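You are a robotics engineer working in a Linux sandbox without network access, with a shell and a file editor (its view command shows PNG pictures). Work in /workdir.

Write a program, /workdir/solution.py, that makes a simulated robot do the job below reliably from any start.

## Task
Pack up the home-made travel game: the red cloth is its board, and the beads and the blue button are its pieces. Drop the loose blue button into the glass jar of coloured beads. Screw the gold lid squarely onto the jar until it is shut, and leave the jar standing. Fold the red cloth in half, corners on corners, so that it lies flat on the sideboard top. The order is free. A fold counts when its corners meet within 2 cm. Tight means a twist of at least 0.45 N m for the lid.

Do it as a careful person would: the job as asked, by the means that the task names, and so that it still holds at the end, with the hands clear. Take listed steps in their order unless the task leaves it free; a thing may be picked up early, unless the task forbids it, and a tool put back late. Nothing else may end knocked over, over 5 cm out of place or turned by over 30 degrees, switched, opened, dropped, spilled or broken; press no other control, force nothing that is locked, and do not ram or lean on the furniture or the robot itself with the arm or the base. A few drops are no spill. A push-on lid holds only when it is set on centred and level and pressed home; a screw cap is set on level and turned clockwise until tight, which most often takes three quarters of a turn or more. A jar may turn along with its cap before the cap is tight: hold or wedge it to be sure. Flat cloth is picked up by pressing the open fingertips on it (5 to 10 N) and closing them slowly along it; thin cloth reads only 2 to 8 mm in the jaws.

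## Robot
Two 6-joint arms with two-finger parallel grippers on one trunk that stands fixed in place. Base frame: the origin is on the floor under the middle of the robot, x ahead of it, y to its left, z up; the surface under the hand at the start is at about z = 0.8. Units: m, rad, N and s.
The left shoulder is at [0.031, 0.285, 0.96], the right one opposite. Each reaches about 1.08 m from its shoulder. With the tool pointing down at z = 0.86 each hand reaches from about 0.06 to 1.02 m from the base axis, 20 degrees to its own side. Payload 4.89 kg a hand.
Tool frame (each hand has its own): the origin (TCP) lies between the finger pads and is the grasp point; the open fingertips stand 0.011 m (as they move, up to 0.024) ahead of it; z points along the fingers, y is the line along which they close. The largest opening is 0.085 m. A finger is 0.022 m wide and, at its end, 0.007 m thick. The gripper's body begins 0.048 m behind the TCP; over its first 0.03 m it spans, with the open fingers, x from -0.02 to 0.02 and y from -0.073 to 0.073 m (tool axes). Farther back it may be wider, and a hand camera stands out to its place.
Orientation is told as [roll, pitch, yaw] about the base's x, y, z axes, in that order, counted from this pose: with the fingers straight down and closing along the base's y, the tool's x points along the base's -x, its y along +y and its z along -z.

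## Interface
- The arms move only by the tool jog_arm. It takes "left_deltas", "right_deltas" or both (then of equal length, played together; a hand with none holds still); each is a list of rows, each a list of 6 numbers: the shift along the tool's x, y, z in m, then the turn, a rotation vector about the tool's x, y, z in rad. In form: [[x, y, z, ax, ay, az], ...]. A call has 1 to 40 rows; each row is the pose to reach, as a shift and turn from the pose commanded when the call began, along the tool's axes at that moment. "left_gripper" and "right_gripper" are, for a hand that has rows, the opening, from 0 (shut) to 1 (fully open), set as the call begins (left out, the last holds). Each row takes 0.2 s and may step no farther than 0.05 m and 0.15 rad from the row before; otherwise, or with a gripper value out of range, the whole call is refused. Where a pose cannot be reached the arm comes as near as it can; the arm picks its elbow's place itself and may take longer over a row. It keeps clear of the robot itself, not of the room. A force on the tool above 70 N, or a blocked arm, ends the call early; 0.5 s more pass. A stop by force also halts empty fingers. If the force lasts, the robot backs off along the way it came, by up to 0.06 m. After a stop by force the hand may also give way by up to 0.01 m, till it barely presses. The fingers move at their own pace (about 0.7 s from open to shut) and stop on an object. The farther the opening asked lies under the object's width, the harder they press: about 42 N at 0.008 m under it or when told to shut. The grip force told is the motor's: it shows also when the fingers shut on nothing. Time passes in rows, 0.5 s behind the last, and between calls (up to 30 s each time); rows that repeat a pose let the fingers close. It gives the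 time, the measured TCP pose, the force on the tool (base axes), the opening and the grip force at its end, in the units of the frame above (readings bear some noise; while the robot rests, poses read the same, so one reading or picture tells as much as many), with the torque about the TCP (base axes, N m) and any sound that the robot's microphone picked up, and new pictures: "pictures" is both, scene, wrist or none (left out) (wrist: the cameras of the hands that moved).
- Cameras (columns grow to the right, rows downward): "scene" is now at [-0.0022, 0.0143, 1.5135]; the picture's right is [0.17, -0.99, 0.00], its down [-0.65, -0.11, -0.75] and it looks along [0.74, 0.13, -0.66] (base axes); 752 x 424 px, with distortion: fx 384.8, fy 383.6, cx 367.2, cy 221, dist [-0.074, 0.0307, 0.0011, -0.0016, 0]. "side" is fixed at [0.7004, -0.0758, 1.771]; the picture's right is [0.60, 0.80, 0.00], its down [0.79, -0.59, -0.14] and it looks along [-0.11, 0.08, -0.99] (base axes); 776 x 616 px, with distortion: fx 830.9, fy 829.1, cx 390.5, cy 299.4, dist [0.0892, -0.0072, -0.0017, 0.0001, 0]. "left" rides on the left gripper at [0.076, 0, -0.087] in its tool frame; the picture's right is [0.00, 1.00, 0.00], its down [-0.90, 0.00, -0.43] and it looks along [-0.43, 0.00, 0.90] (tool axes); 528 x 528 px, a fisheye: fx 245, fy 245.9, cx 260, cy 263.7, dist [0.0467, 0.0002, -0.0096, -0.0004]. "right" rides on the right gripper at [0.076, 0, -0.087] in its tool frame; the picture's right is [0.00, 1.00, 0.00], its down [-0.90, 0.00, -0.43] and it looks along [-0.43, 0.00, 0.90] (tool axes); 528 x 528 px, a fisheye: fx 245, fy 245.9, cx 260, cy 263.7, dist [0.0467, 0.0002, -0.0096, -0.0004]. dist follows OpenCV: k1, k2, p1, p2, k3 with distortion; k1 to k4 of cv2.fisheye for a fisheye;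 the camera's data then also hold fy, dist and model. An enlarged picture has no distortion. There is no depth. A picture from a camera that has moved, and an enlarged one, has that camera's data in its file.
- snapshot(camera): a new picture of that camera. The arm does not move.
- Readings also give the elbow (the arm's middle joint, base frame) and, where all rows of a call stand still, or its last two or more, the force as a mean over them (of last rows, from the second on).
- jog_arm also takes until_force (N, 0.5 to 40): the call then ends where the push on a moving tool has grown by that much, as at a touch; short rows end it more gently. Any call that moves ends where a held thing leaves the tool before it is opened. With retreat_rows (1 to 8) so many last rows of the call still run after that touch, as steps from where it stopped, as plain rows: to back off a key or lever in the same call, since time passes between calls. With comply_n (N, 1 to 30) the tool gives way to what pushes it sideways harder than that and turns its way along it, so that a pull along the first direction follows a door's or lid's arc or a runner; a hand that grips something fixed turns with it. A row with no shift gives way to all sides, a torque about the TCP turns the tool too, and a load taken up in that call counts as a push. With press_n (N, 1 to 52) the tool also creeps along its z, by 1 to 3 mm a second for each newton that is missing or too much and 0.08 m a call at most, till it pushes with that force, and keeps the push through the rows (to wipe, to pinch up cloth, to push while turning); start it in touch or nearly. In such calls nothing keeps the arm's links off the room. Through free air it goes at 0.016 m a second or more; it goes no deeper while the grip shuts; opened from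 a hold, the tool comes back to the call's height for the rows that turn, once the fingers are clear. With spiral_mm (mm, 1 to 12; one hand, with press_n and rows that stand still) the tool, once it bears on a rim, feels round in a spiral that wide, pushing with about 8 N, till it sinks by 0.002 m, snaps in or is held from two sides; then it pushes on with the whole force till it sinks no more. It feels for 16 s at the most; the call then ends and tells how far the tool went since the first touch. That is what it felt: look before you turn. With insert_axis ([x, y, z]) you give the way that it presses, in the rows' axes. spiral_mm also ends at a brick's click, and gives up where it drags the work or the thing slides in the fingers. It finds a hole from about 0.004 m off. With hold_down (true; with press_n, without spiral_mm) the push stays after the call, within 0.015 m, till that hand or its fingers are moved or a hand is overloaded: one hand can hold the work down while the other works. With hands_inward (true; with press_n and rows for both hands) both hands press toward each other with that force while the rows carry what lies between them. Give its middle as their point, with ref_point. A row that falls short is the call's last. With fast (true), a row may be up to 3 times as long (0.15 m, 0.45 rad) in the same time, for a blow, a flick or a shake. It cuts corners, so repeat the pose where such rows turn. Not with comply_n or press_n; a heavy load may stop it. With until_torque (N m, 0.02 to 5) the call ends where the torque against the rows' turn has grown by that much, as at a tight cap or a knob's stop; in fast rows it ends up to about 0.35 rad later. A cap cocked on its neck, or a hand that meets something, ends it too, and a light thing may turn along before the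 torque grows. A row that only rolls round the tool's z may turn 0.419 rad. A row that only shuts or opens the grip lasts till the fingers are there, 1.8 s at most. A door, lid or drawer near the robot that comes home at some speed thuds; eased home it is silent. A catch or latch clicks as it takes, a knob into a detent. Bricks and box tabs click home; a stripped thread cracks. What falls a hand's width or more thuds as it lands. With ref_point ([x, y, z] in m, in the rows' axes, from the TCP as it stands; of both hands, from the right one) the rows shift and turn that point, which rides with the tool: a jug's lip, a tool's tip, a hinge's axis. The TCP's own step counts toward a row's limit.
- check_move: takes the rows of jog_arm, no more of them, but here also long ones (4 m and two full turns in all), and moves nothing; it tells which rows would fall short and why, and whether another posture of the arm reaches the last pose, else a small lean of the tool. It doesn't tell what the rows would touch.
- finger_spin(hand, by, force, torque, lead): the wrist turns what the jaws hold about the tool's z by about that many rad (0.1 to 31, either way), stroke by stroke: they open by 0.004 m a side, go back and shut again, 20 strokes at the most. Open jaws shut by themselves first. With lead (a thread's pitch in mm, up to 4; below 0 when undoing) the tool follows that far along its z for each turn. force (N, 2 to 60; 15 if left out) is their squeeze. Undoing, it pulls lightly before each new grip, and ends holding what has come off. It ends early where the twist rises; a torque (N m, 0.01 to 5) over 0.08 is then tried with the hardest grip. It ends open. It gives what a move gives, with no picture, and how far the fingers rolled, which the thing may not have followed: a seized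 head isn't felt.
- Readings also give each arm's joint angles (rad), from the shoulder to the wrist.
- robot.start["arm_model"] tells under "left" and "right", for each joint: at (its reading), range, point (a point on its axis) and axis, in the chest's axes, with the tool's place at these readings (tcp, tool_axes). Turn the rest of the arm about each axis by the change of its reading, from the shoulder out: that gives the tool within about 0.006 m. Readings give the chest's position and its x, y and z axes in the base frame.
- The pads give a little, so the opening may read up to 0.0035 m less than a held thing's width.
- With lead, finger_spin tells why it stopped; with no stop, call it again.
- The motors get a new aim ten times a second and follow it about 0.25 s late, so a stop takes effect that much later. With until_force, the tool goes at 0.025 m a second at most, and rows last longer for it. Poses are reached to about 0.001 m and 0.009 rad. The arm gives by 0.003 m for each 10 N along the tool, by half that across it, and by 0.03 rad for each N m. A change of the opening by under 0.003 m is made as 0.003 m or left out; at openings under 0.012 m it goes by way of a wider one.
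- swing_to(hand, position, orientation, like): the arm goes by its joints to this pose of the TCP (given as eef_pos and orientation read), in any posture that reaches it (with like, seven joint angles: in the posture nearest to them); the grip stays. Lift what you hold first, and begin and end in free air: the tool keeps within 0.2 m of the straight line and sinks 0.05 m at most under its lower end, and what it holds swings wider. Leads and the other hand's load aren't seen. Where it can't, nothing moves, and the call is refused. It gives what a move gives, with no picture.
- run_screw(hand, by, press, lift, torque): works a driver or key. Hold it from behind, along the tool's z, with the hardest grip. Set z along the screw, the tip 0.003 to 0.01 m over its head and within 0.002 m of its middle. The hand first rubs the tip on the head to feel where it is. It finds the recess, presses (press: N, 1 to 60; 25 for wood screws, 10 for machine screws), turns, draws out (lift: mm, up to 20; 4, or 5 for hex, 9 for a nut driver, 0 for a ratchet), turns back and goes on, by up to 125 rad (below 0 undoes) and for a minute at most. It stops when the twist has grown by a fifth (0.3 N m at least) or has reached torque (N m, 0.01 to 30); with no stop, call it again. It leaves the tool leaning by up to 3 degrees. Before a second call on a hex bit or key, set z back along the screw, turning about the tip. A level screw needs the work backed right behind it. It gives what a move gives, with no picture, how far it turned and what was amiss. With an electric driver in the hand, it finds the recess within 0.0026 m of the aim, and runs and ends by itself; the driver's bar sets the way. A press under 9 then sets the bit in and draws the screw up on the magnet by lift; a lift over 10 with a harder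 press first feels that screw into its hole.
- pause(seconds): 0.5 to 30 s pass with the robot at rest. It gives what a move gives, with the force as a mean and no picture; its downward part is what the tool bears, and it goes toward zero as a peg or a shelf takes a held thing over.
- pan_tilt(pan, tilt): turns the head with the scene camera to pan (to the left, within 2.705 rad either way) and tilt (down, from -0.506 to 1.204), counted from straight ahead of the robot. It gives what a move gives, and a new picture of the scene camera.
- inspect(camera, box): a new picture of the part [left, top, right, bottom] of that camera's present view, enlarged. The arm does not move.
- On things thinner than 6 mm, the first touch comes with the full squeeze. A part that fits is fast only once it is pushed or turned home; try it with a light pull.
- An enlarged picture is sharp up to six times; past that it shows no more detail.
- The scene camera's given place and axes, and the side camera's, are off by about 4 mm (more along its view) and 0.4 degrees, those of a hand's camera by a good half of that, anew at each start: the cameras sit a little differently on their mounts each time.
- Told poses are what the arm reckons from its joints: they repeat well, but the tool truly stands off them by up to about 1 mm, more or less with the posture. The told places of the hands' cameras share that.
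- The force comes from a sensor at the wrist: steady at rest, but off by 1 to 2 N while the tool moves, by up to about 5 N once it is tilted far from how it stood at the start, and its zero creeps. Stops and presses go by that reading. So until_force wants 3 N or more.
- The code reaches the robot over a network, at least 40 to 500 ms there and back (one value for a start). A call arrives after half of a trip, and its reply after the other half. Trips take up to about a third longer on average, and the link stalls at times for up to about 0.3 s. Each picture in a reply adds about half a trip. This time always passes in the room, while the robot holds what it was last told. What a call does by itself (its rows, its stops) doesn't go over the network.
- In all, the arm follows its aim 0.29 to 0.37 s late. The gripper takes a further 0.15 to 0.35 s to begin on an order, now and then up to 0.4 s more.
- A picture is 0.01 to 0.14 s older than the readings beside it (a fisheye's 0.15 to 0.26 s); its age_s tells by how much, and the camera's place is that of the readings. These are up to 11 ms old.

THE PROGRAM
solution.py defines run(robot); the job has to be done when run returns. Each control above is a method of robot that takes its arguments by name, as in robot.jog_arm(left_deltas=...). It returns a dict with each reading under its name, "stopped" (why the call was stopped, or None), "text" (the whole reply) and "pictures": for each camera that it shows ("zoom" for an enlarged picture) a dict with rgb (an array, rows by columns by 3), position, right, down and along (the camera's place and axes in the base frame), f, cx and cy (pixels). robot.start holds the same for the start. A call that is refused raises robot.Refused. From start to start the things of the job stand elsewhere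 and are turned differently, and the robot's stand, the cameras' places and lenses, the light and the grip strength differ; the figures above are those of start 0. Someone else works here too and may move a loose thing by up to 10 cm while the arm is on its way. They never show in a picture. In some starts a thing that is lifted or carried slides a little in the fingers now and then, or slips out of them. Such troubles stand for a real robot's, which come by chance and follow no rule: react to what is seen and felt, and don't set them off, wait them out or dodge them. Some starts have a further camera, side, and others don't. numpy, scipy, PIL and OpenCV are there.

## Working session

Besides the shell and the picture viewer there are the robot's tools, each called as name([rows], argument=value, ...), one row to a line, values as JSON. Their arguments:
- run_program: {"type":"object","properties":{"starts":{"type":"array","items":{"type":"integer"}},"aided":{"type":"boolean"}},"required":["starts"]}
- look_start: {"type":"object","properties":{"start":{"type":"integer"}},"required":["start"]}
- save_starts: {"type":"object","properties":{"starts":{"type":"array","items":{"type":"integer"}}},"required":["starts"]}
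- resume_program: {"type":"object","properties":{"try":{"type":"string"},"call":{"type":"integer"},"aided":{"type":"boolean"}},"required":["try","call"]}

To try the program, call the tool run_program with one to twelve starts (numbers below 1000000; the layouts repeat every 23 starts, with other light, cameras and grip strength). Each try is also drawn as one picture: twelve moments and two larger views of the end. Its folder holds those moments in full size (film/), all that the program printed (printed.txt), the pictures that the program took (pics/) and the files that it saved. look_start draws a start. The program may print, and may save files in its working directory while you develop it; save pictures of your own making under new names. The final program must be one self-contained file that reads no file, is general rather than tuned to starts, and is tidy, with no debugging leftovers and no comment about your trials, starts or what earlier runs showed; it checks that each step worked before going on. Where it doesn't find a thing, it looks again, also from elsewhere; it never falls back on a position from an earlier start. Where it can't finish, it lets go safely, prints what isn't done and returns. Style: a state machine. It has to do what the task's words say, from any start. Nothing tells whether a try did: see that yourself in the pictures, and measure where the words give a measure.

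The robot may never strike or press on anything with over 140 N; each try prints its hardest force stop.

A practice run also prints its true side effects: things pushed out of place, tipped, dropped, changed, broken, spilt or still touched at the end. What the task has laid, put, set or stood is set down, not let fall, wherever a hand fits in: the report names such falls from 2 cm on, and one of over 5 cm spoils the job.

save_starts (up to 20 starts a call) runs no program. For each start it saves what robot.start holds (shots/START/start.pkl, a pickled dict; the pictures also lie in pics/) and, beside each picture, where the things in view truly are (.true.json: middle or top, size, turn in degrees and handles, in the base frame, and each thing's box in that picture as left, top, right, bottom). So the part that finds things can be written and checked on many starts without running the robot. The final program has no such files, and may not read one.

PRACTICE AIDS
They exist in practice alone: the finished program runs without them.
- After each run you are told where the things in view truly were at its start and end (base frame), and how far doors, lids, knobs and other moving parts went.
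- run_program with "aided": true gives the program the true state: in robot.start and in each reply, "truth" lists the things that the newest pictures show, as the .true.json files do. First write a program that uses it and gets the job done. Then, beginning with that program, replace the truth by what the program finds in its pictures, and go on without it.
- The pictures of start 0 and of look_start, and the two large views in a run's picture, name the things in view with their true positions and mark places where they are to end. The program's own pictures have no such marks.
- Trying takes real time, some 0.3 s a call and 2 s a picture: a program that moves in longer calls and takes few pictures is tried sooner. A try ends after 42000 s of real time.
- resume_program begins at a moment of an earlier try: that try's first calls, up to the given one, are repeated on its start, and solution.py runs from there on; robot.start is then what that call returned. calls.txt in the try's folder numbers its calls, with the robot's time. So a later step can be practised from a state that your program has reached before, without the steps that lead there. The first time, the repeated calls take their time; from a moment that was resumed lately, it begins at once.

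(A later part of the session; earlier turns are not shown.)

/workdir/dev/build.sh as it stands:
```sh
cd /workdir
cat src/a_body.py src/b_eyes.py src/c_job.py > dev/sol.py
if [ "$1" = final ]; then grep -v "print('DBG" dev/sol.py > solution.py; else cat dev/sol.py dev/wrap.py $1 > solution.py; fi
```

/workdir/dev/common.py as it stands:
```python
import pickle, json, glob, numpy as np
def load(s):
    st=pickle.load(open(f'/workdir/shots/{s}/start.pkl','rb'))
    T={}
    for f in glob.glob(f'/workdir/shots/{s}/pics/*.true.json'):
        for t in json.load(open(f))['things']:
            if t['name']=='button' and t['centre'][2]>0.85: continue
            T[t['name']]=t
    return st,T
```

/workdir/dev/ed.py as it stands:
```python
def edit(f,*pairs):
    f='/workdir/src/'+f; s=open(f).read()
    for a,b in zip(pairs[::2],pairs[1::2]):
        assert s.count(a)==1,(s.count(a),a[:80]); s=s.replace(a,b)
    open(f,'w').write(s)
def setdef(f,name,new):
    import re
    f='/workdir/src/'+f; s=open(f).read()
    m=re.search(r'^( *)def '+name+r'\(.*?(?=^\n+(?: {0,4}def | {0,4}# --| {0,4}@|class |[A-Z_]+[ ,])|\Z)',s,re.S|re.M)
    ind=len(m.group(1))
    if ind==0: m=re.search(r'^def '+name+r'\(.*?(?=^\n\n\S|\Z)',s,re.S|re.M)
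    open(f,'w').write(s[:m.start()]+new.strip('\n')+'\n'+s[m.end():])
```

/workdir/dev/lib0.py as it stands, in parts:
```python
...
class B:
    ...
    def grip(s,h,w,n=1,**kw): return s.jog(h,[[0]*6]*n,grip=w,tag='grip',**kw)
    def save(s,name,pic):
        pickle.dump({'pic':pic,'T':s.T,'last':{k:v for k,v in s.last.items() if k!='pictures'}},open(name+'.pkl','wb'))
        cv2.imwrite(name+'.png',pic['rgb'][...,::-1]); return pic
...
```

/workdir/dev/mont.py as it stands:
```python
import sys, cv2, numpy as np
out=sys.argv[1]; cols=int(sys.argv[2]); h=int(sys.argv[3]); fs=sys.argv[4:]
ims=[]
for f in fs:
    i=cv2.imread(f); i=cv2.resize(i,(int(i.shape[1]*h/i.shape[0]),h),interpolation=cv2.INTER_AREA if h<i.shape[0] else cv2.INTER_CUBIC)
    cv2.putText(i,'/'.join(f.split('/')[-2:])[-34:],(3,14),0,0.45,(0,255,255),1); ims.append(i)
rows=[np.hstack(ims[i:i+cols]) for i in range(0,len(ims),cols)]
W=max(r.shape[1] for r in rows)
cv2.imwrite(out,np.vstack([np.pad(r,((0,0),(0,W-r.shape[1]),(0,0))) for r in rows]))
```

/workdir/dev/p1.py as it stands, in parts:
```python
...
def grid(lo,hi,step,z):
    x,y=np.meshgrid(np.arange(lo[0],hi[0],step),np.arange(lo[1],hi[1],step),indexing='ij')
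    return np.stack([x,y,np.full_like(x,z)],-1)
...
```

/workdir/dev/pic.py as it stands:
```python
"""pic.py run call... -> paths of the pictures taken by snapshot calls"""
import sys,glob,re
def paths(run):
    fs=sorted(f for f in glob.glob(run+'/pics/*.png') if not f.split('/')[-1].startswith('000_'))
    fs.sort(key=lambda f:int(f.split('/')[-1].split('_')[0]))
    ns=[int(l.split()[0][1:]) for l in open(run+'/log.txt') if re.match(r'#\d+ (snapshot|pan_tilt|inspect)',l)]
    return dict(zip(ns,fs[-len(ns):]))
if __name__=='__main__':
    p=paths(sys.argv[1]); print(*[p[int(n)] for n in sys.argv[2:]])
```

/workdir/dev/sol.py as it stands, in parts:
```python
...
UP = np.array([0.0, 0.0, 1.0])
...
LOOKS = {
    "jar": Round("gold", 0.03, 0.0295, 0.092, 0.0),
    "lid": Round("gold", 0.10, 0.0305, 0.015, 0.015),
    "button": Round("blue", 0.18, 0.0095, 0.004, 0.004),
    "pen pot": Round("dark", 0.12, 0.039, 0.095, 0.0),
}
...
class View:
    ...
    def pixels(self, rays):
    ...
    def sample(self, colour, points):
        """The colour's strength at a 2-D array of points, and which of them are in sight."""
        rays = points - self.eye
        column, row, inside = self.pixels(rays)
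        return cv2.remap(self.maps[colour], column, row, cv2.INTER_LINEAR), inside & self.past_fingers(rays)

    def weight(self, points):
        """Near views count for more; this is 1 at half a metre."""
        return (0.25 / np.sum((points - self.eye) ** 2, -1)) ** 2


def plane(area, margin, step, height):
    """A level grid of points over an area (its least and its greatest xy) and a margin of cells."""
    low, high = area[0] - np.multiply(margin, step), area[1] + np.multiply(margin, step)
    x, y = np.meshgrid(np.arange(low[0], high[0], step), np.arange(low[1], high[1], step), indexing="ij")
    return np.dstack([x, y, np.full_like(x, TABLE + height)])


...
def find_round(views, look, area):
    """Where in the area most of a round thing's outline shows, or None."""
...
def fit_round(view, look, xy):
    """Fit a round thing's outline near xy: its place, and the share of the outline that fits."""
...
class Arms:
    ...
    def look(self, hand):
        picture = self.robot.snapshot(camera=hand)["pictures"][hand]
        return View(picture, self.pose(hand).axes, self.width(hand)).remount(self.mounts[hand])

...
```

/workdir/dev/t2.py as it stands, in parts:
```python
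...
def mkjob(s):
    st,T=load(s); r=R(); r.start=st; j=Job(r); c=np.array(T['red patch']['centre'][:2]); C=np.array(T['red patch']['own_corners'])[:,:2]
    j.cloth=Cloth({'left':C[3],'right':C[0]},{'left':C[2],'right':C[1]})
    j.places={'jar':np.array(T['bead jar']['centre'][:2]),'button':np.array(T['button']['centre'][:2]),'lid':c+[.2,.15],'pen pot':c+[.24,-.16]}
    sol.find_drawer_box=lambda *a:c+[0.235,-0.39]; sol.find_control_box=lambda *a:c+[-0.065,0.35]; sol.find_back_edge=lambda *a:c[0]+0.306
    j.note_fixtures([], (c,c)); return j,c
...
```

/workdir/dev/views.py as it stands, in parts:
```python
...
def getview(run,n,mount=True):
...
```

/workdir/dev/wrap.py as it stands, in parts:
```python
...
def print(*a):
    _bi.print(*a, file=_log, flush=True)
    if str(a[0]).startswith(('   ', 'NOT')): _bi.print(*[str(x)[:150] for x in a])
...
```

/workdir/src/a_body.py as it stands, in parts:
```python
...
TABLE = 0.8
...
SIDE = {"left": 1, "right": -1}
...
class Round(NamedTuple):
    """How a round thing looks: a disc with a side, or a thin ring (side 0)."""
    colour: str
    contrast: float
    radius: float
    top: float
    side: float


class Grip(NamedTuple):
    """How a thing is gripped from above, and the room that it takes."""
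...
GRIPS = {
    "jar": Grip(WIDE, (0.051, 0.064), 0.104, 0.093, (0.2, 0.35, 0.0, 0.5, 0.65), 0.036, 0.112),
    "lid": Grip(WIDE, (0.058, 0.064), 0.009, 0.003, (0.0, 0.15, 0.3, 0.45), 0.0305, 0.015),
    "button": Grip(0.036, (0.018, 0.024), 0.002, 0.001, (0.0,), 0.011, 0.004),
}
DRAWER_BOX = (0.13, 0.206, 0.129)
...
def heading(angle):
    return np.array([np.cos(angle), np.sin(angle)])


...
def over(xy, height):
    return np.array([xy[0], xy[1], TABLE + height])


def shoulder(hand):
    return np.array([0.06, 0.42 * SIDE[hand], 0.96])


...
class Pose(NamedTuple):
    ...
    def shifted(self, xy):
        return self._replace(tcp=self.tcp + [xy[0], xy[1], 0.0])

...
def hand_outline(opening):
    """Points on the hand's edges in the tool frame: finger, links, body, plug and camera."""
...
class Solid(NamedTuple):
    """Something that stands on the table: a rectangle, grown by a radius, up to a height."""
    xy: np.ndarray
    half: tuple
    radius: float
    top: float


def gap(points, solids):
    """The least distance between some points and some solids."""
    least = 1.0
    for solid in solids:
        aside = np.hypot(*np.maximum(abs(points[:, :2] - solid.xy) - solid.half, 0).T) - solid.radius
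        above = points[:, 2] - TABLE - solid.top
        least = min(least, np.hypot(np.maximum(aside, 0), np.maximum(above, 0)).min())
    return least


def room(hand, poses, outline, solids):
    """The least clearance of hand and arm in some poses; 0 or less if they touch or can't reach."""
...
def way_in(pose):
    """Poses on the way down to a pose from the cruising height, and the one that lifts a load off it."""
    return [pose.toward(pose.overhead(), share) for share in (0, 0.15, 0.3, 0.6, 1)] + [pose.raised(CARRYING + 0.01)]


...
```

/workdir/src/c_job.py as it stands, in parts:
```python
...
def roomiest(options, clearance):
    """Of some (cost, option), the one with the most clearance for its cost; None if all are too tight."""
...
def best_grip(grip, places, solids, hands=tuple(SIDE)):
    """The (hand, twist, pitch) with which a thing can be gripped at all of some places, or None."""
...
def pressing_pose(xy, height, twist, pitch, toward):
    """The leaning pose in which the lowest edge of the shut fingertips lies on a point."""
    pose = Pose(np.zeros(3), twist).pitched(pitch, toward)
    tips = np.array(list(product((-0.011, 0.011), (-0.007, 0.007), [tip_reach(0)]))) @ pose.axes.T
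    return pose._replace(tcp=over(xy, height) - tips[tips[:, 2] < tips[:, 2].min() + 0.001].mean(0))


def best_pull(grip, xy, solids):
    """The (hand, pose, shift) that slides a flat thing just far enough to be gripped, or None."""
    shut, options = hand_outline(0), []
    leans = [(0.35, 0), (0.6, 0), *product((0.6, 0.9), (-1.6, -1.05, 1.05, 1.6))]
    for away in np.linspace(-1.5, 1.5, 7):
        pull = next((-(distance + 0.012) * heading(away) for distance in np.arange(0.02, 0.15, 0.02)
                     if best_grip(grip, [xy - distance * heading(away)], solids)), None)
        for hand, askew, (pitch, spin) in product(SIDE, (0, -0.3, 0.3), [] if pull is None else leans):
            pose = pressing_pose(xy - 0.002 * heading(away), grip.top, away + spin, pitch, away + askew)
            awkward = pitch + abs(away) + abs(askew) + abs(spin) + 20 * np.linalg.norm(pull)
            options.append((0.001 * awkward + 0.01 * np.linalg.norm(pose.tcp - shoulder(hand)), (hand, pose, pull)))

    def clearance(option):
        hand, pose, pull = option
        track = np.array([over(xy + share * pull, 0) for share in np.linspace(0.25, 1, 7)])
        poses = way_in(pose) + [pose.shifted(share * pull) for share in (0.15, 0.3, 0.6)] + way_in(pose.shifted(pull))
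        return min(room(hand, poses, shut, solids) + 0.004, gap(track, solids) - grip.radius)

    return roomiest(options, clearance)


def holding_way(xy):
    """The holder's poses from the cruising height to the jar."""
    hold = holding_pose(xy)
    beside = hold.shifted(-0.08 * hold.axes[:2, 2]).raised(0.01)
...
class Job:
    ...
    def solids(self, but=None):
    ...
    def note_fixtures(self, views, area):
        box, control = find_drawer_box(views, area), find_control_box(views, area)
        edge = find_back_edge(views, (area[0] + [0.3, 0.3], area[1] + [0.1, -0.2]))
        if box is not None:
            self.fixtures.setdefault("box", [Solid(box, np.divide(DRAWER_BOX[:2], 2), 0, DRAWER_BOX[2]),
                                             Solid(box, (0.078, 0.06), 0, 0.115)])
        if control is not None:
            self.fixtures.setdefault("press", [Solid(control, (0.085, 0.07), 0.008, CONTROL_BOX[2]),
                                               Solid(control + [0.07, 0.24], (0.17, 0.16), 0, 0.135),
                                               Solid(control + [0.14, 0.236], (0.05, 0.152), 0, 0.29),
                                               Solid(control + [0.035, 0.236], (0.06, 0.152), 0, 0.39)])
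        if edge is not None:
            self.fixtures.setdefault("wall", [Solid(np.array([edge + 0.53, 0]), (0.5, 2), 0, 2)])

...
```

View /tmp/m.png

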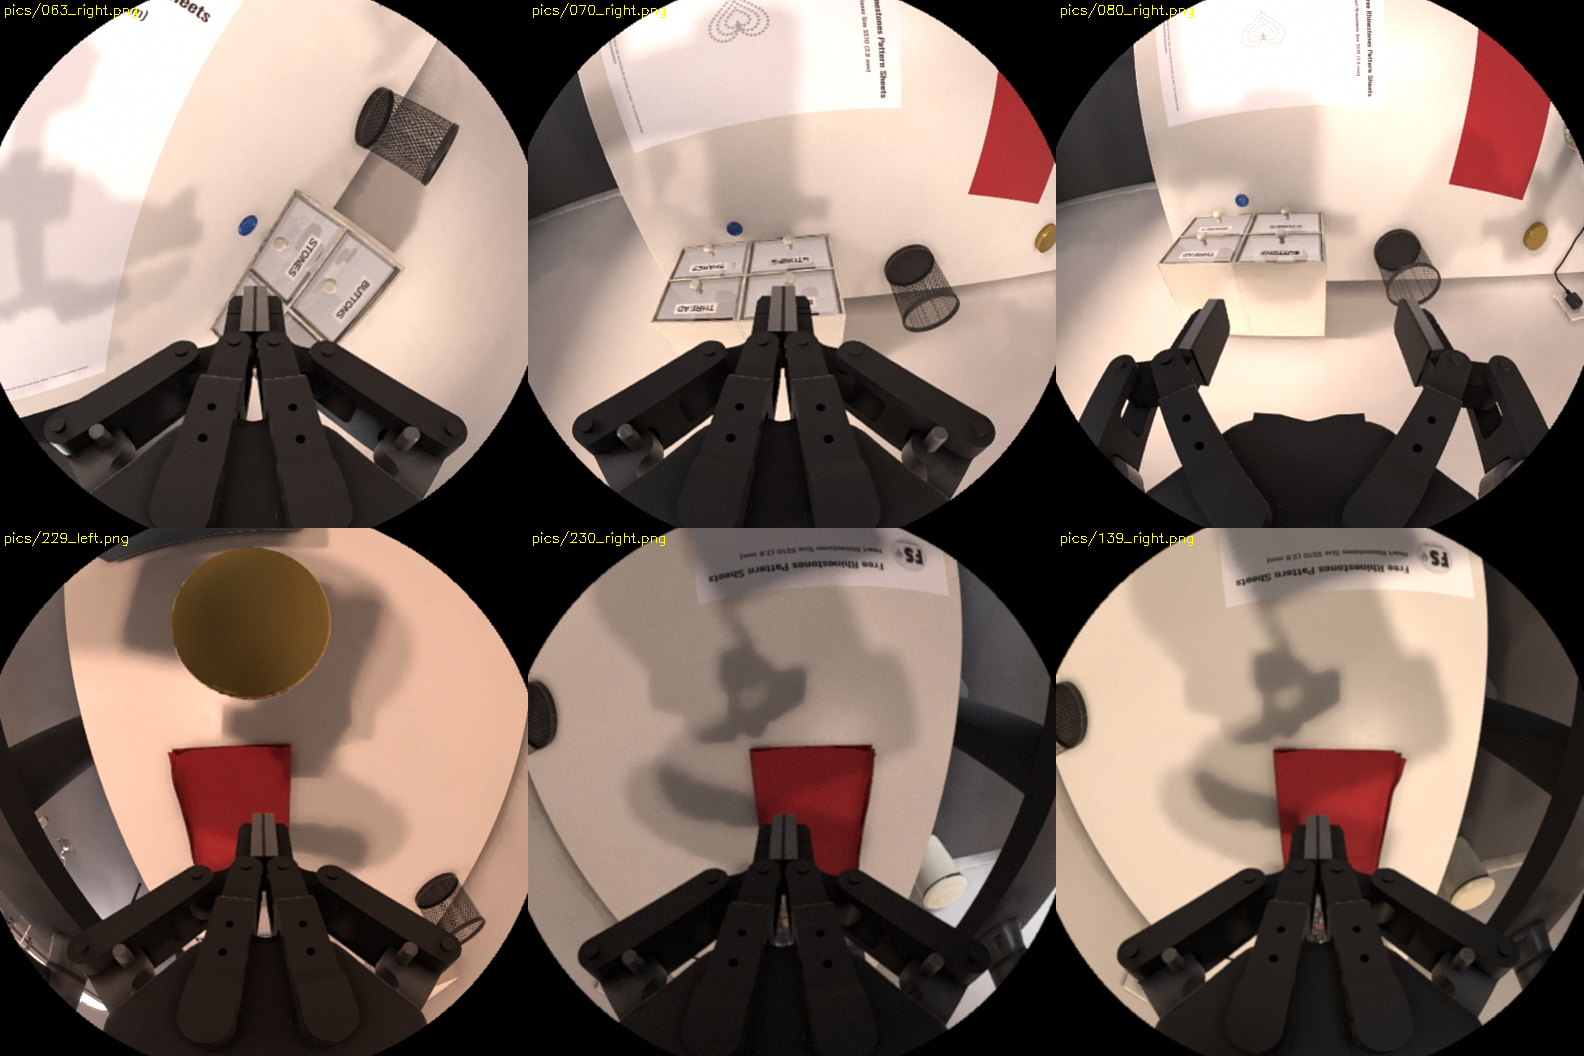

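```bash
cd /workdir; python3 - <<'E'
import json,glob
seen={}
for f in sorted(glob.glob('shots/*/pics/*.true.json')+glob.glob('shots/*/*.true.json')):
    t=json.load(open(f)); t=t.get('things',t) if isinstance(t,dict) else t
    c=[x for x in t if x['name']=='red patch']
    if not c: continue
    c=c[0]['centre']
    for x in t:
        if x['name'] not in seen and ('drawer' in x['name'] or 'box' in x['name'] or 'pot' in x['name'] or 'sideboard' in x['name'] or 'cord' in x['name'] or 'plug' in x['name']):
            seen[x['name']]=1; print(c[:2],{k:v for k,v in x.items() if k not in('box',)})
E
cat dev/t2.py; nproc
```

```text
[0.62, -0.02] {'name': 'sideboard top', 'top': [0.67, 0.15, 0.8], 'size': [1.38, 0.508], 'yaw': -90.0}
[0.67, -0.02] {'name': 'small buttons drawer', 'centre': [0.901, -0.359, 0.885], 'handles': [[0.828, -0.359, 0.886]], 'moves': 'slides', 'axis': [-1.0, 0.0, 0.0], 'now': 0.0, 'shut_open': [0.0, 0.09]}
[0.67, -0.02] {'name': 'heat press cord', 'centre': [0.858, 0.303, 0.813], 'corners': [[0.977, 0.281, 0.856], [0.7, 0.32, 0.83], [0.7, 0.32, 0.83], [0.977, 0.279, 0.834]], 'top_z': 0.87}
[0.67, -0.02] {'name': 'heat press plug', 'centre': [0.988, 0.28, 0.9], 'size': [0.036, 0.04, 0.043], 'yaw': -90.0, 'tilt': 90, 'foot_top_z': [0.88, 0.92]}
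[0.62, -0.02] {'name': 'pen pot', 'centre': [0.86, -0.18, 0.849], 'size': [0.08, 0.08, 0.098], 'yaw': -90.0, 'tilt': 0, 'foot_top_z': [0.8, 0.898]}
[0.67, -0.02] {'name': 'pot lid', 'centre': [0.874, -0.347, 0.83], 'size': [0.038, 0.037, 0.008], 'yaw': -90.0, 'tilt': 0, 'foot_top_z': [0.826, 0.834]}
[0.62, -0.02] {'name': 'small thread drawer', 'centre': [0.851, -0.461, 0.885], 'handles': [[0.778, -0.461, 0.886]], 'moves': 'slides', 'axis': [-1.0, 0.0, 0.0], 'now': 0.0, 'shut_open': [0.0, 0.09]}
[0.62, -0.02] {'name': 'trimmings box', 'centre': [0.855, -0.41, 0.864], 'size': [0.206, 0.13, 0.129], 'yaw': -90.0, 'tilt': 0, 'foot_top_z': [0.8, 0.929]}
[0.62, -0.02] {'name': 'small stones drawer', 'centre': [0.851, -0.359, 0.822], 'handles': [[0.778, -0.359, 0.823]], 'moves': 'slides', 'axis': [-1.0, 0.0, 0.0], 'now': 0.0, 'shut_open': [0.0, 0.09]}
[0.62, -0.07] {'name': 'small spares drawer', 'centre': [0.851, -0.511, 0.822], 'handles': [[0.778, -0.511, 0.823]], 'moves': 'slides', 'axis': [-1.0, 0.0, 0.0], 'now': 0.0, 'shut_open': [0.0, 0.09]}
import pickle,time,sys
import sol
from sol import *
from common import load
np.set_printoptions(precision=3,suppress=True,linewidth=200)
class R: pass
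class Stop(Exception): pass
def mkjob(s):
    st,T=load(s); r=R(); r.start=st; j=Job(r); c=np.array(T['red patch']['centre'][:2]); C=np.array(T['red patch']['own_corners'])[:,:2]
    j.cloth=Cloth({'left':C[3],'right':C[0]},{'left':C[2],'right':C[1]})
    j.places={'jar':np.array(T['bead jar']['centre'][:2]),'button':np.array(T['button']['centre'][:2]),'lid':c+[.2,.15],'pen pot':c+[.24,-.16]}
    sol.find_drawer_box=lambda *a:c+[0.235,-0.39]; sol.find_control_box=lambda *a:c+[-0.065,0.35]; sol.find_back_edge=lambda *a:c[0]+0.306
    j.note_fixtures([], (c,c)); return j,c
def fmt(j,name,ch,places):
    if ch is None: return 'NONE'
    g=GRIPS[name]; cl=room(ch[0],[p for xy in places for p in way_in(grip_pose(g,xy,*ch[1:]))],hand_outline(g.opening),j.solids(but=name))
    return f"{ch[0][0]} t{ch[1]:.1f} p{ch[2]} c{cl*1e3:.0f}"
def drag(j):
    ch=best_pull(GRIPS['button'],j.places['button'],j.solids(but='button'))
    if ch is None: return 'NODRAG'
    h,p,pull=ch; return f"DRAG {h[0]} t{p.twist:.1f} l{p.lean[:2]} {pull} c{1e3*room(h,way_in(p),hand_outline(0),j.solids(but='button')):.0f}"
def dry(j,c):
    out=[]
    def pick(name,ch):
        out.append(name[:3]+' '+fmt(j,name,ch,[j.places[name]]))
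        if ch is None: raise Setback('nogrip')
        j.load=Load(ch[0],name,grip_pose(GRIPS[name],j.places[name],*ch[1:]),j.places.pop(name))
    def carry(goal):
        hand,name,gr,xy=j.load; g=GRIPS[name]
        o=np.vstack([hand_outline(np.mean(g.widths)),(standing_outline(g,xy)-gr.tcp)@gr.axes])
        w=low_way(hand,gr,goal,gr.tcp[2]+CARRYING,o,j.solids())
        out.append('NOWAY' if w is None else f"h{1e3*max(p.tcp[2]-gr.tcp[2] for p in w):.0f}")
    def put(xy):
        carry(j.load.pose.shifted(xy-j.load.xy).raised(CARRYING)); out.append(f'->{xy-c} |'); j.places[j.load.name]=xy; j.load=None
    j.pick,j.put=pick,put
    try:
        j.goal=JAR_OUT; j.bring_jar(); jar=j.places['jar']
        if j.pick_button()==j.draw_button_out: out.append(drag(j)); 
        else: tw=bearing(j.load.hand,jar); carry(Pose(over(jar+0.02*heading(tw),.147),tw).pitched(.25,tw).backed(.0238))
        j.places.pop('button',None); out.append('|')
        j.bring_lid(); j.jar_held=True; j.pick_lid(); carry(turning_pose(jar,LID_SEATED+.028)); j.jar_held=False
        out.append('| f%.0f'%(1e3*min(room(h,fold_way(j.cloth,h)+[fold_way(j.cloth,h)[6].raised(.08)],hand_outline(PINCH),j.solids()) for h in SIDE)))
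        cl=j.cloth; j.cloth=Cloth(cl.near,{h:(cl.near[h]+cl.far[h])/2 for h in SIDE}); j.done.add(FOLDED); j.return_jar(); out[-1]='d%.0f'%(1e3*np.linalg.norm(j.places['jar']-j.jar_home))
    except Setback as e: out.append('FAIL '+str(e))
    return ' '.join(out)
def one(s):
    t=time.time(); return f'{s} '+dry(*mkjob(s)).replace('->[-0.028  0.172]','')+' %.0fs'%(time.time()-t)
if __name__=='__main__':
    from multiprocessing import Pool
    for l in Pool(4).imap(one,range(23)): print(l)
2
```

```bash
cd /workdir/dev; python3 - <<'E'
from views import *
ims=[]
for n in (49,54,60,66):
    v=getview('027_start107',n); im=v.picture['rgb'][...,::-1].copy()
    k=np.array([0.828,-0.359,0.823])
    c,r,_=v.pixels((k-v.eye)[None,None]); c=int(c[0,0]); r=int(r[0,0]); S=6;H=40
    im=cv2.resize(im[r-H:r+H,c-H:c+H],None,fx=S,fy=S,interpolation=cv2.INTER_CUBIC)
    for p,col in ((k,(0,0,255)),(k+[-0.006,0,0],(0,255,0)),(k+[0.012,0,0],(255,0,0)),(k+[0,0.006,0],(0,255,255)),(k+[0,0,0.006],(255,0,255))):
        a,b,_=v.pixels((p-v.eye)[None,None]); cv2.circle(im,(int((a[0,0]-c+H+.5)*S),int((b[0,0]-r+H+.5)*S)),3,col,-1)
    ims.append(im)
cv2.imwrite('/tmp/m.png',np.hstack(ims[:3]))
E
```

```text
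(no output)
```

View /tmp/m.png

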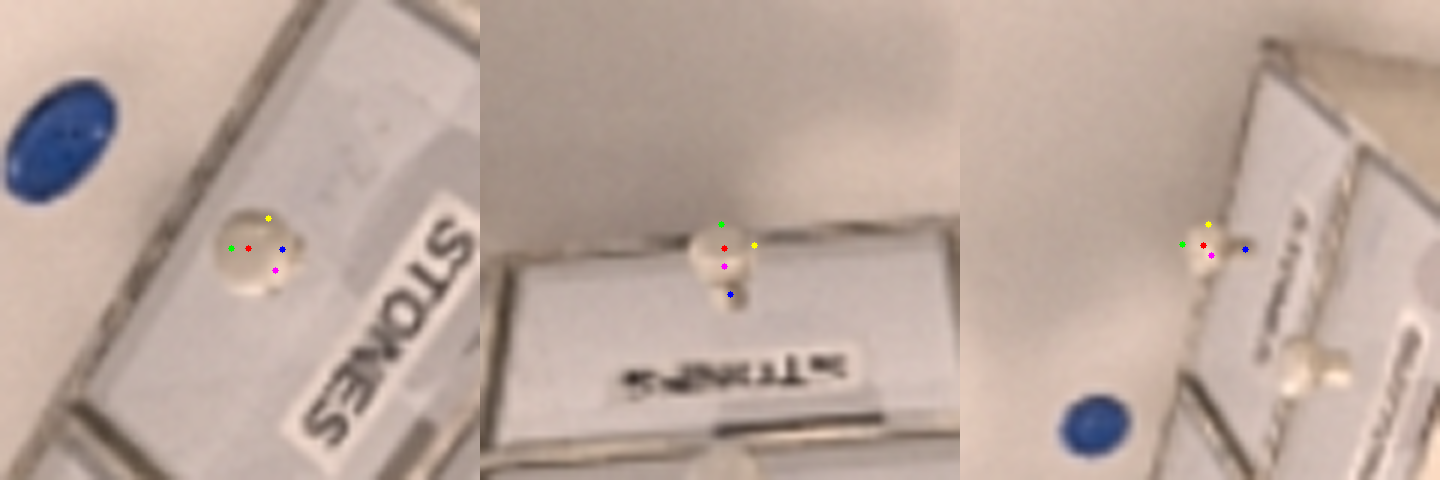

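```bash
cd /workdir/dev; python3 - <<'E'
from ed import *
edit('a_body.py','''    """Something that stands on the table: a rectangle, grown by a radius, up to a height."""''','''    """Something in the way: a rectangle, grown by a radius, between two heights over the table."""''',
'''    radius: float
    top: float


def gap''','''    radius: float
    top: float
    foot: float = -1.0


def gap''',
'''        above = points[:, 2] - TABLE - solid.top
        least = min(least, np.hypot(np.maximum(aside, 0), np.maximum(above, 0)).min())''',
'''        heights = points[:, 2] - TABLE
        least = min(least, np.hypot(aside.clip(0), heights - heights.clip(solid.foot, solid.top)).min())''')
edit('c_job.py','''            self.fixtures.setdefault("box", [Solid(box, np.divide(DRAWER_BOX[:2], 2), 0, DRAWER_BOX[2]),
                                             Solid(box, (0.078, 0.06), 0, 0.115)])''',
'''            knobs = [Solid(box + [-0.075, y], (0, 0), 0.007, 0.093, 0.017) for y in (-0.051, 0.051)]
            self.fixtures.setdefault("box", [Solid(box, np.divide(DRAWER_BOX[:2], 2), 0, DRAWER_BOX[2]), *knobs])''')
setdef('c_job.py','best_pull','''
def best_pull(grip, xy, solids):
    """The (hand, pose, shift) that slides a flat thing just far enough to be gripped, or None."""
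    shut, options = hand_outline(0), []
    leans = [(0.35, 0), (0.6, 0), (0.8, 0), *product((0.6, 0.9), (-1.6, -1.05, 1.05, 1.6))]
    for away in np.linspace(-1.5, 1.5, 7):
        distance = next((distance + 0.012 for distance in np.arange(0.02, 0.21, 0.02)
                         if best_grip(grip, [xy - distance * heading(away)], solids)), None)
        if distance is None:
            continue
        for hand, askew, (pitch, spin), short in product(SIDE, (0, -0.25, 0.25), leans, (0.002, 0.006)):
            pose = pressing_pose(xy - short * heading(away), grip.top, away + spin, pitch, away + askew)
            awkward = pitch + abs(away) + abs(askew) + abs(spin) + 20 * distance
            options.append((0.001 * awkward + 1.2 * short + 0.01 * np.linalg.norm(pose.tcp - shoulder(hand)),
                            (hand, pose, -distance * heading(away))))

    def clearance(option):
        hand, pose, pull = option
        track = np.array([over(xy + share * pull, 0) for share in np.linspace(0.25, 1, 7)])
        poses = way_in(pose) + [pose.shifted(share * pull) for share in (0.15, 0.3, 0.6)] + way_in(pose.shifted(pull))
        return min(room(hand, poses, shut, solids), gap(track, solids) - grip.radius) + 0.007

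    return roomiest(options, clearance)
''')
E
sh build.sh
cat > t3.py <<'E'
from t2 import *
def one(s):
    j,c=mkjob(s); j.places['jar']=c+[-0.028,0.172]; b=j.places['button']; S=j.solids(but='button'); rng=np.random.default_rng(s); out=[]
    for i in range(41):
        xy=b+(i>0)*rng.uniform(.05,.1)*heading(rng.uniform(0,7)); d=xy-c
        if gap(over(xy,0)[None],S)<0.016 or d[0]>0.29 or d[0]<-0.19 or d[1]<-0.505: continue
        t=time.time()
        if best_grip(GRIPS['button'],[xy],S): out.append((s,*d,99,0)); continue
        ch=best_pull(GRIPS['button'],xy,S)
        out.append((s,*d,-1 if ch is None else 1e3*room(ch[0],way_in(ch[1]),hand_outline(0),S),time.time()-t))
    return out
if __name__=='__main__':
    from multiprocessing import Pool
    R=np.array(sum(Pool(2).map(one,range(23)),[])); np.save('/tmp/cov.npy',R)
    print(len(R),'grip',(R[:,3]==99).sum(),'fail',(R[:,3]<0).sum(),'<4',((R[:,3]>=0)&(R[:,3]<4)).sum(),'maxt',R[:,4].max()); print(R[R[:,3]<4])
E
time OMP_NUM_THREADS=1 python3 t3.py
```

```text
750 grip 578 fail 1 <4 2 maxt 2.2426183223724365
[[17.     0.289 -0.213 -1.     1.613]
 [18.     0.151 -0.341  2.243  1.694]
 [22.     0.154 -0.343  3.863  1.773]]
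real	1m29.569s
user	2m49.234s
sys	0m0.092s
```

```bash
cd /workdir; for s in runs/027_*; do echo $s $(grep "^DBG {" $s/log.txt | sed -e 's/array([^)]*)//g' -e 's/{.left.*//' -e "s/[':,]//g" | head -1); done; awk '/^244 s/,/^360 s/' runs/027_start102/log.txt | grep -v "^DBG\|snapshot" | sed -e "s/('red patch[^)]*)//" -e "s/('button[^)]*)//" -e "s/, /,/g" -e "s/ F\[.*//" | cut -c1-150 | head -60
```

```text
runs/027_start100 DBG {jar lid button pen pot } {box press wall }
runs/027_start101 DBG {lid button pen pot } {box press wall }
runs/027_start102 DBG {jar lid button pen pot } {box press wall }
runs/027_start103 DBG {jar lid button pen pot } {box press wall }
runs/027_start104 DBG {jar lid button pen pot } {box press wall }
runs/027_start105 DBG {jar lid button pen pot } {box press wall }
runs/027_start106 DBG {jar lid button pen pot } {box press wall }
runs/027_start107 DBG {jar lid button } {box press wall }
runs/027_start108 DBG {jar lid button pen pot } {box press wall }
runs/027_start109 DBG {jar lid button pen pot } {box press wall }
runs/027_start110 DBG {jar lid button pen pot } {box press wall }
runs/027_start111 DBG {jar lid button pen pot } {box press wall }
244 s: seat_lid
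#112 255.1 l n40  p[0.7066,0.0914,0.9484] o[0.0,-0.002,1.932]
  TRUE  ('bead jar',[0.706,0.092,0.854],0)  ('lid',[0.707,0.091,0.941],2)
    the lid has slid in the fingers
255 s: recover
#114 266.3 l n39  p[0.8411,0.0577,0.8464] o[0.0,-0.002,-2.836]
#115 269.8 l n19 {'until_force': 4} p[0.8412,0.0573,0.8189] o[0.0,-0.002,-2.835]
#116 271.5 l n1 {'left_gripper': 1.0} p[0.8412,0.0573,0.8189] o[0.0,-0.002,-2.835]
#117 273.2 l n4  p[0.8412,0.057,0.8791] o[0.0,0.0,-2.835]
  TRUE  ('bead jar',[0.706,0.092,0.854],0)  ('lid',[0.843,0.058,0.807],0)
#119 274.7 l n1 {'left_gripper': 1.0} p[0.8412,0.057,0.8789] o[0.0,-0.002,-2.835]
#120 277.0 l n7  p[0.8415,0.057,0.9997] o[0.0,0.0,-2.835]
#121 282.9 l n25  p[0.3312,0.2818,1.1025] o[0.0,0.003,-0.006]
#122 284.4 r n1 {'right_gripper': 1.0} p[0.7083,0.0837,0.8363] o[-0.009,1.322,-1.36]
#123 287.5 r n11  p[0.7243,0.0073,1.0005] o[-0.003,1.325,-1.362]
288 s: survey
#124 293.2 l n24 {'left_gripper': 1.0,'right_gripper': 1.0} p[0.6683,0.0829,1.0692] o[0.003,-0.195,0.0]
#124 293.2 r n24 {'left_gripper': 1.0,'right_gripper': 1.0} p[0.6685,-0.2573,1.0696] o[0.0,-0.201,0.0]
  TRUE  ('bead jar',[0.706,0.092,0.854],0)  ('lid',[0.843,0.058,0.807],0)
  TRUE  ('bead jar',[0.706,0.092,0.854],0)  ('lid',[0.843,0.058,0.807],0)
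#127 297.8 l n14 {'left_gripper': 1.0,'right_gripper': 1.0} p[0.7678,0.0423,1.0706] o[-0.201,-0.035,1.401]
#127 297.8 r n14 {'left_gripper': 1.0,'right_gripper': 1.0} p[0.7683,-0.298,1.0697] o[0.199,-0.033,-1.4]
  TRUE  ('bead jar',[0.706,0.092,0.854],0)  ('lid',[0.843,0.058,0.807],0)
  TRUE  ('bead jar',[0.706,0.092,0.854],0)  ('lid',[0.843,0.058,0.807],0)
#130 302.4 l n14 {'left_gripper': 1.0,'right_gripper': 1.0} p[0.8378,0.0125,1.07] o[0.003,-0.199,0.004]
#130 302.4 r n14 {'left_gripper': 1.0,'right_gripper': 1.0} p[0.8371,-0.3273,1.0696] o[0.002,-0.201,-0.002]
  TRUE  ('bead jar',[0.706,0.092,0.854],0)  ('lid',[0.843,0.058,0.807],0)
  TRUE  ('bead jar',[0.706,0.092,0.854],0)  ('lid',[0.843,0.058,0.807],0)
#133 307.0 l n14 {'left_gripper': 1.0,'right_gripper': 1.0} p[0.7678,0.0428,1.0704] o[0.199,-0.042,-1.403]
#133 307.0 r n14 {'left_gripper': 1.0,'right_gripper': 1.0} p[0.7681,-0.2972,1.0706] o[-0.197,-0.033,1.407]
  TRUE  ('bead jar',[0.706,0.092,0.854],0)  ('lid',[0.843,0.058,0.807],0)
  TRUE  ('bead jar',[0.706,0.092,0.854],0)  ('lid',[0.843,0.058,0.807],0)
307 s: choose
307 s: bring_lid
307 s: hold_jar
#136 313.0 l n16  p[0.3303,0.2804,1.1006] o[0.002,0.004,-0.002]
#137 320.7 r n34 {'right_gripper': 1.0} p[0.7255,0.0085,1.0] o[-0.014,1.326,-1.368]
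#138 322.3 r n4  p[0.7243,0.0092,0.8756] o[-0.011,1.327,-1.363]
#139 324.4 r n3 {'until_force': 8} p[0.7247,0.0081,0.8465] o[0.023,1.325,-1.34]
#140 328.9 l n18 {'left_gripper': 1.0} p[0.707,0.0926,0.9711] o[-0.002,-0.003,1.932]
  TRUE  ('bead jar',[0.706,0.092,0.854],0)  ('lid',[0.843,0.058,0.807],0)
#142 333.6 r n9 {'until_force': 6} p[0.7073,0.0838,0.8361] o[-0.016,1.325,-1.368]
#143 335.9 r n1 {'right_gripper': 0.0} p[0.7074,0.0839,0.8361] o[-0.016,1.326,-1.368]
  TRUE  ('bead jar',[0.705,0.092,0.854],0)  ('lid',[0.843,0.058,0.807],0)
336 s: pick_lid
#145 345.3 l n40 {'left_gripper': 1.0} p[0.8434,0.058,0.9209] o[0.002,0.002,-2.834]
  TRUE  ('bead jar',[0.705,0.092,0.854],0)  ('lid',[0.843,0.058,0.807],0)
    the lid is not to be seen where it was
345 s: recover
#147 346.9 l n1 {'left_gripper': 1.0} p[0.8435,0.0579,0.9213] o[0.002,0.002,-2.834]
#148 348.6 l n4  p[0.8424,0.0576,0.9995] o[0.003,0.002,-2.834]
#149 354.5 l n25  p[0.3308,0.2797,1.1017] o[0.005,0.004,0.002]
#150 355.8 r n1 {'right_gripper': 1.0} p[0.7073,0.084,0.8361] o[-0.014,1.326,-1.368]
#151 358.9 r n11  p[0.7243,0.0078,0.9999] o[-0.016,1.324,-1.368]
359 s: survey
#152 364.6 l n24 {'left_gripper': 1.0,'right_gripper': 1.0} p[0.6219,0.0644,1.0717] o[-0.005,-0.201,-0.002]
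#152 364.6 r n24 {'left_gripper': 1.0,'right_gripper': 1.0} p[0.6203,-0.2759,1.0678] o[0.002,-0.203,-0.002]
  TRUE  ('bead jar',[0.705,0.092,0.854],0)  ('lid',[0.843,0.058,0.807],0)
  TRUE  ('bead jar',[0.705,0.092,0.854],0)  ('lid',[0.843,0.058,0.807],0)
#155 369.3 l n14 {'left_gripper': 1.0,'right_gripper': 1.0} p[0.7212,0.0247,1.0701] o[-0.199,-0.035,1.407]
```

```bash
cd /workdir/dev; python3 - <<'E'
from views import *
import sol
np.set_printoptions(precision=4,suppress=True,linewidth=200)
v=getview('027_start102',146); print(v.state['places'], fit_round(v,LOOKS['lid'],np.array([0.843,0.058])), v.state['mounts'])
pk=sol.peak
def peak(s,p,l): print('  peak',round(float(s.max()),2),p[np.unravel_index(s.argmax(),s.shape)][:2]); return pk(s,p,l)
sol.peak=peak
for run,name,xy in (('027_start101','jar',[0.811,0.031]),('027_start107','pen pot',[0.91,-0.18])):
    V=[getview(run,n,False) for n in (2,3,5,6,8,9,11,12)]; c=np.array([0.67,-0.02])
    g=find_round(V,LOOKS[name],(c+[-0.21,-0.55],c+[0.38,0.5]))
    print(run,g,[(np.round(1e3*(a-xy)).tolist(),round(b,2)) for a,b in (fit_round(v,LOOKS[name],np.array(xy) if g is None else g) for v in V)])
E
cd ..; python3 dev/mont.py /tmp/m.png 3 528 $(python3 dev/pic.py runs/027_start102 146) $(python3 dev/pic.py runs/027_start101 8) $(python3 dev/pic.py runs/027_start107 9)
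```

```text
{'jar': array([0.7063, 0.0923]), 'lid': array([0.843 , 0.0586]), 'pen pot': array([ 0.9595, -0.2297])} (array([0.8432, 0.0576]), np.float64(0.5333333333333333)) {'left': array([0.0002, 0.0009, 0.0012, 0.0002, 0.0003, 0.    ]), 'right': array([-0.0003,  0.0013,  0.002 , -0.0051,  0.0009,  0.0015])}
  peak 0.51 [0.812 0.026]
027_start101 [0.812 0.026] [([-4.0, -7.0], np.float64(0.25)), ([4.0, -2.0], np.float64(0.47)), ([6.0, -3.0], np.float64(0.93)), ([-2.0, 1.0], np.float64(0.33)), ([-2.0, -5.0], np.float64(0.88)), ([1.0, -1.0], np.float64(0.78)), ([-6.0, 3.0], np.float64(0.93)), ([1.0, -5.0], np.float64(0.0))]
  peak 0.49 [0.56  0.426]
027_start107 None [([0.0, 0.0], np.float64(0.0)), ([-6.0, -4.0], np.float64(0.82)), ([1.0, 5.0], np.float64(0.53)), ([-5.0, 4.0], np.float64(0.8)), ([3.0, 0.0], np.float64(0.93)), ([-6.0, -4.0], np.float64(0.55)), ([-3.0, 0.0], np.float64(0.42)), ([3.0, -4.0], np.float64(0.38))]
```

View /tmp/m.png

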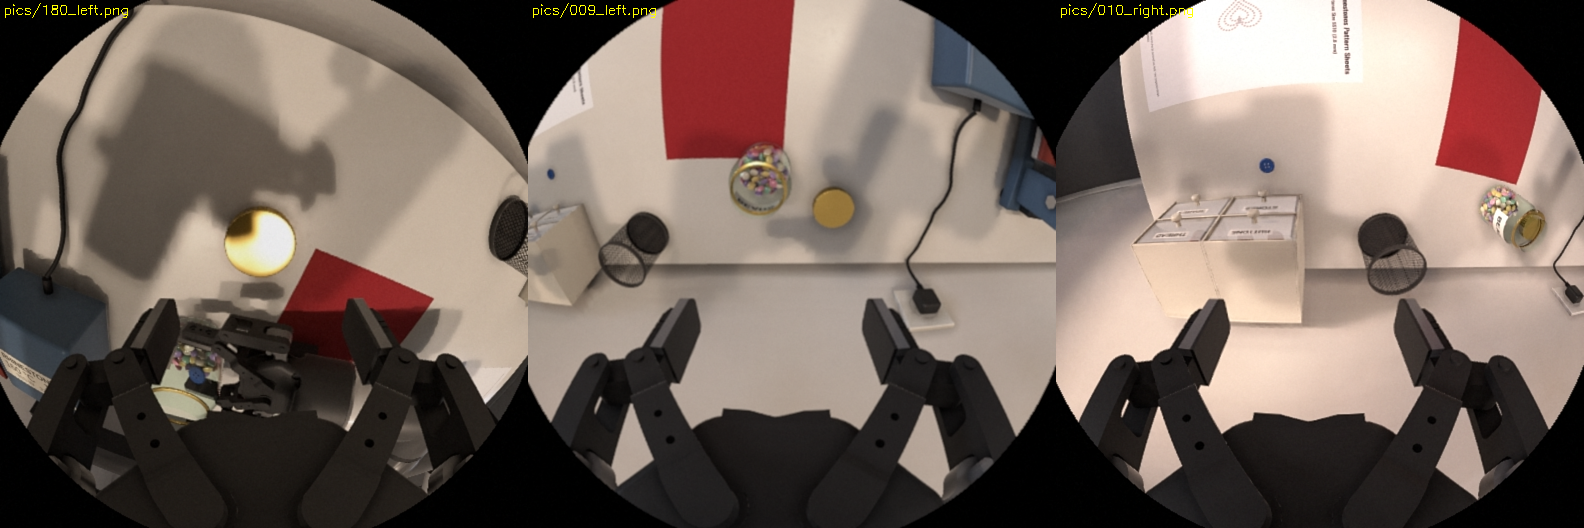

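```bash
cd /workdir/dev; cat > t4.py <<'E'
from views import *
import sol,sys
np.set_printoptions(precision=3,suppress=True,linewidth=200)
def surveys(run):
    out=[];cur=None
    for l in open(f'/workdir/runs/{run}/log.txt'):
        if re.match(r'\d+ s: ',l):
            if cur and len(cur)==8: out.append(cur)
            cur=[] if 'survey' in l else None
        m=re.match(r'#(\d+) snapshot',l)
        if m and cur is not None: cur.append(int(m.group(1)))
    return out
def scores(views, look, area):
    step = 0.002
    margin = int((look.radius + 0.008) / step) + 1
    def at(grid, radius, angle=0.0):
        i, j = margin + np.rint(radius * heading(angle) / step).astype(int)
        return grid[i:i + grid.shape[0] - 2 * margin, j:j + grid.shape[1] - 2 * margin]
    points = plane(area, margin, step, look.top); per=[]
    for view in views:
        top, seen = view.sample(look.colour, points)
        outside = np.minimum(top, view.sample(look.colour, points - look.side * UP)[0]).clip(0)
        weights = (seen * view.weight(points) / 24).astype(np.float32); votes=voters=0
        for angle in np.arange(24) * np.pi / 12:
            if look.side: contrast = at(top, look.radius - 0.005, angle) - at(outside, look.radius + 0.005, angle)
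            else:
                beside = np.maximum(at(top, look.radius - 0.007, angle), at(top, look.radius + 0.007, angle))
                contrast = at(top, look.radius, angle) - beside
            votes = votes + at(weights, look.radius, angle) * np.clip(contrast / look.contrast, 0, 1)
            voters = voters + at(weights, look.radius, angle)
        per.append((votes,voters))
    den=np.maximum(sum(p[1] for p in per), np.maximum(1, 0.7 * views[-1].weight(at(points, 0))))
    return [sum(cv2.dilate(p[0],np.ones((k,k))) for p in per)/den for k in (1,3,5)],at(points,0)
def one(run):
    ns=surveys(run)[0]; V=[getview(run,n,False) for n in ns]; T={}
    for v in V: T.update(v.truth or {})
    c=np.mean(T['red patch'][0],0)[:2]; true={'jar':T['bead jar'][0][:2],'lid':c+[.2,.15],'button':T['button'][0][:2],'pen pot':c+[.24,-.16]}; out={}
    for name,xy in true.items():
        S,P=scores(V,LOOKS[name],(c+[-0.21,-0.55],c+[0.38,0.5])); d=np.linalg.norm(P[...,:2]-xy,axis=2)
        out[name]=[(s[d<0.008].max(),s[d>0.04].max()) for s in S]
    return out
if __name__=='__main__':
    from multiprocessing import Pool
    runs=[r.split('/')[-1] for r in glob.glob('/workdir/runs/02[247]_*')]
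    R=Pool(2).map(one,runs)
    for name in R[0]:
        A=np.array([r[name] for r in R]); print(name,'true min',A[:,:,0].min(0),'false max',A[:,:,1].max(0),'margin min',(A[:,:,0]-A[:,:,1]).min(0))
E
time OMP_NUM_THREADS=1 python3 t4.py; python3 - <<'E'
from views import *
ims=[]
for r in sorted(glob.glob('/workdir/runs/02[27]_*')):
    L=open(r+'/log.txt').read(); n=int(re.search(r'seat_lid\n.*?#(\d+) snapshot',L,re.S).group(1))
    ims.append(cv2.imread(paths(r)[n])[220:440,140:380])
cv2.imwrite('/tmp/m.png',np.vstack([np.hstack(ims[i:i+6]) for i in (0,6,12)]))
E
```

```text
jar true min [0.48  0.717 0.799] false max [0.461 0.508 0.524] margin min [0.153 0.316 0.328]
lid true min [0.852 0.98  1.001] false max [0.324 0.369 0.386] margin min [0.559 0.634 0.633]
button true min [0.578 0.621 0.636] false max [0.483 0.484 0.485] margin min [0.192 0.223 0.233]
pen pot true min [0.457 0.661 0.708] false max [0.506 0.548 0.611] margin min [-0.023  0.172  0.169]
real	0m14.155s
user	0m23.541s
sys	0m3.:00s
```

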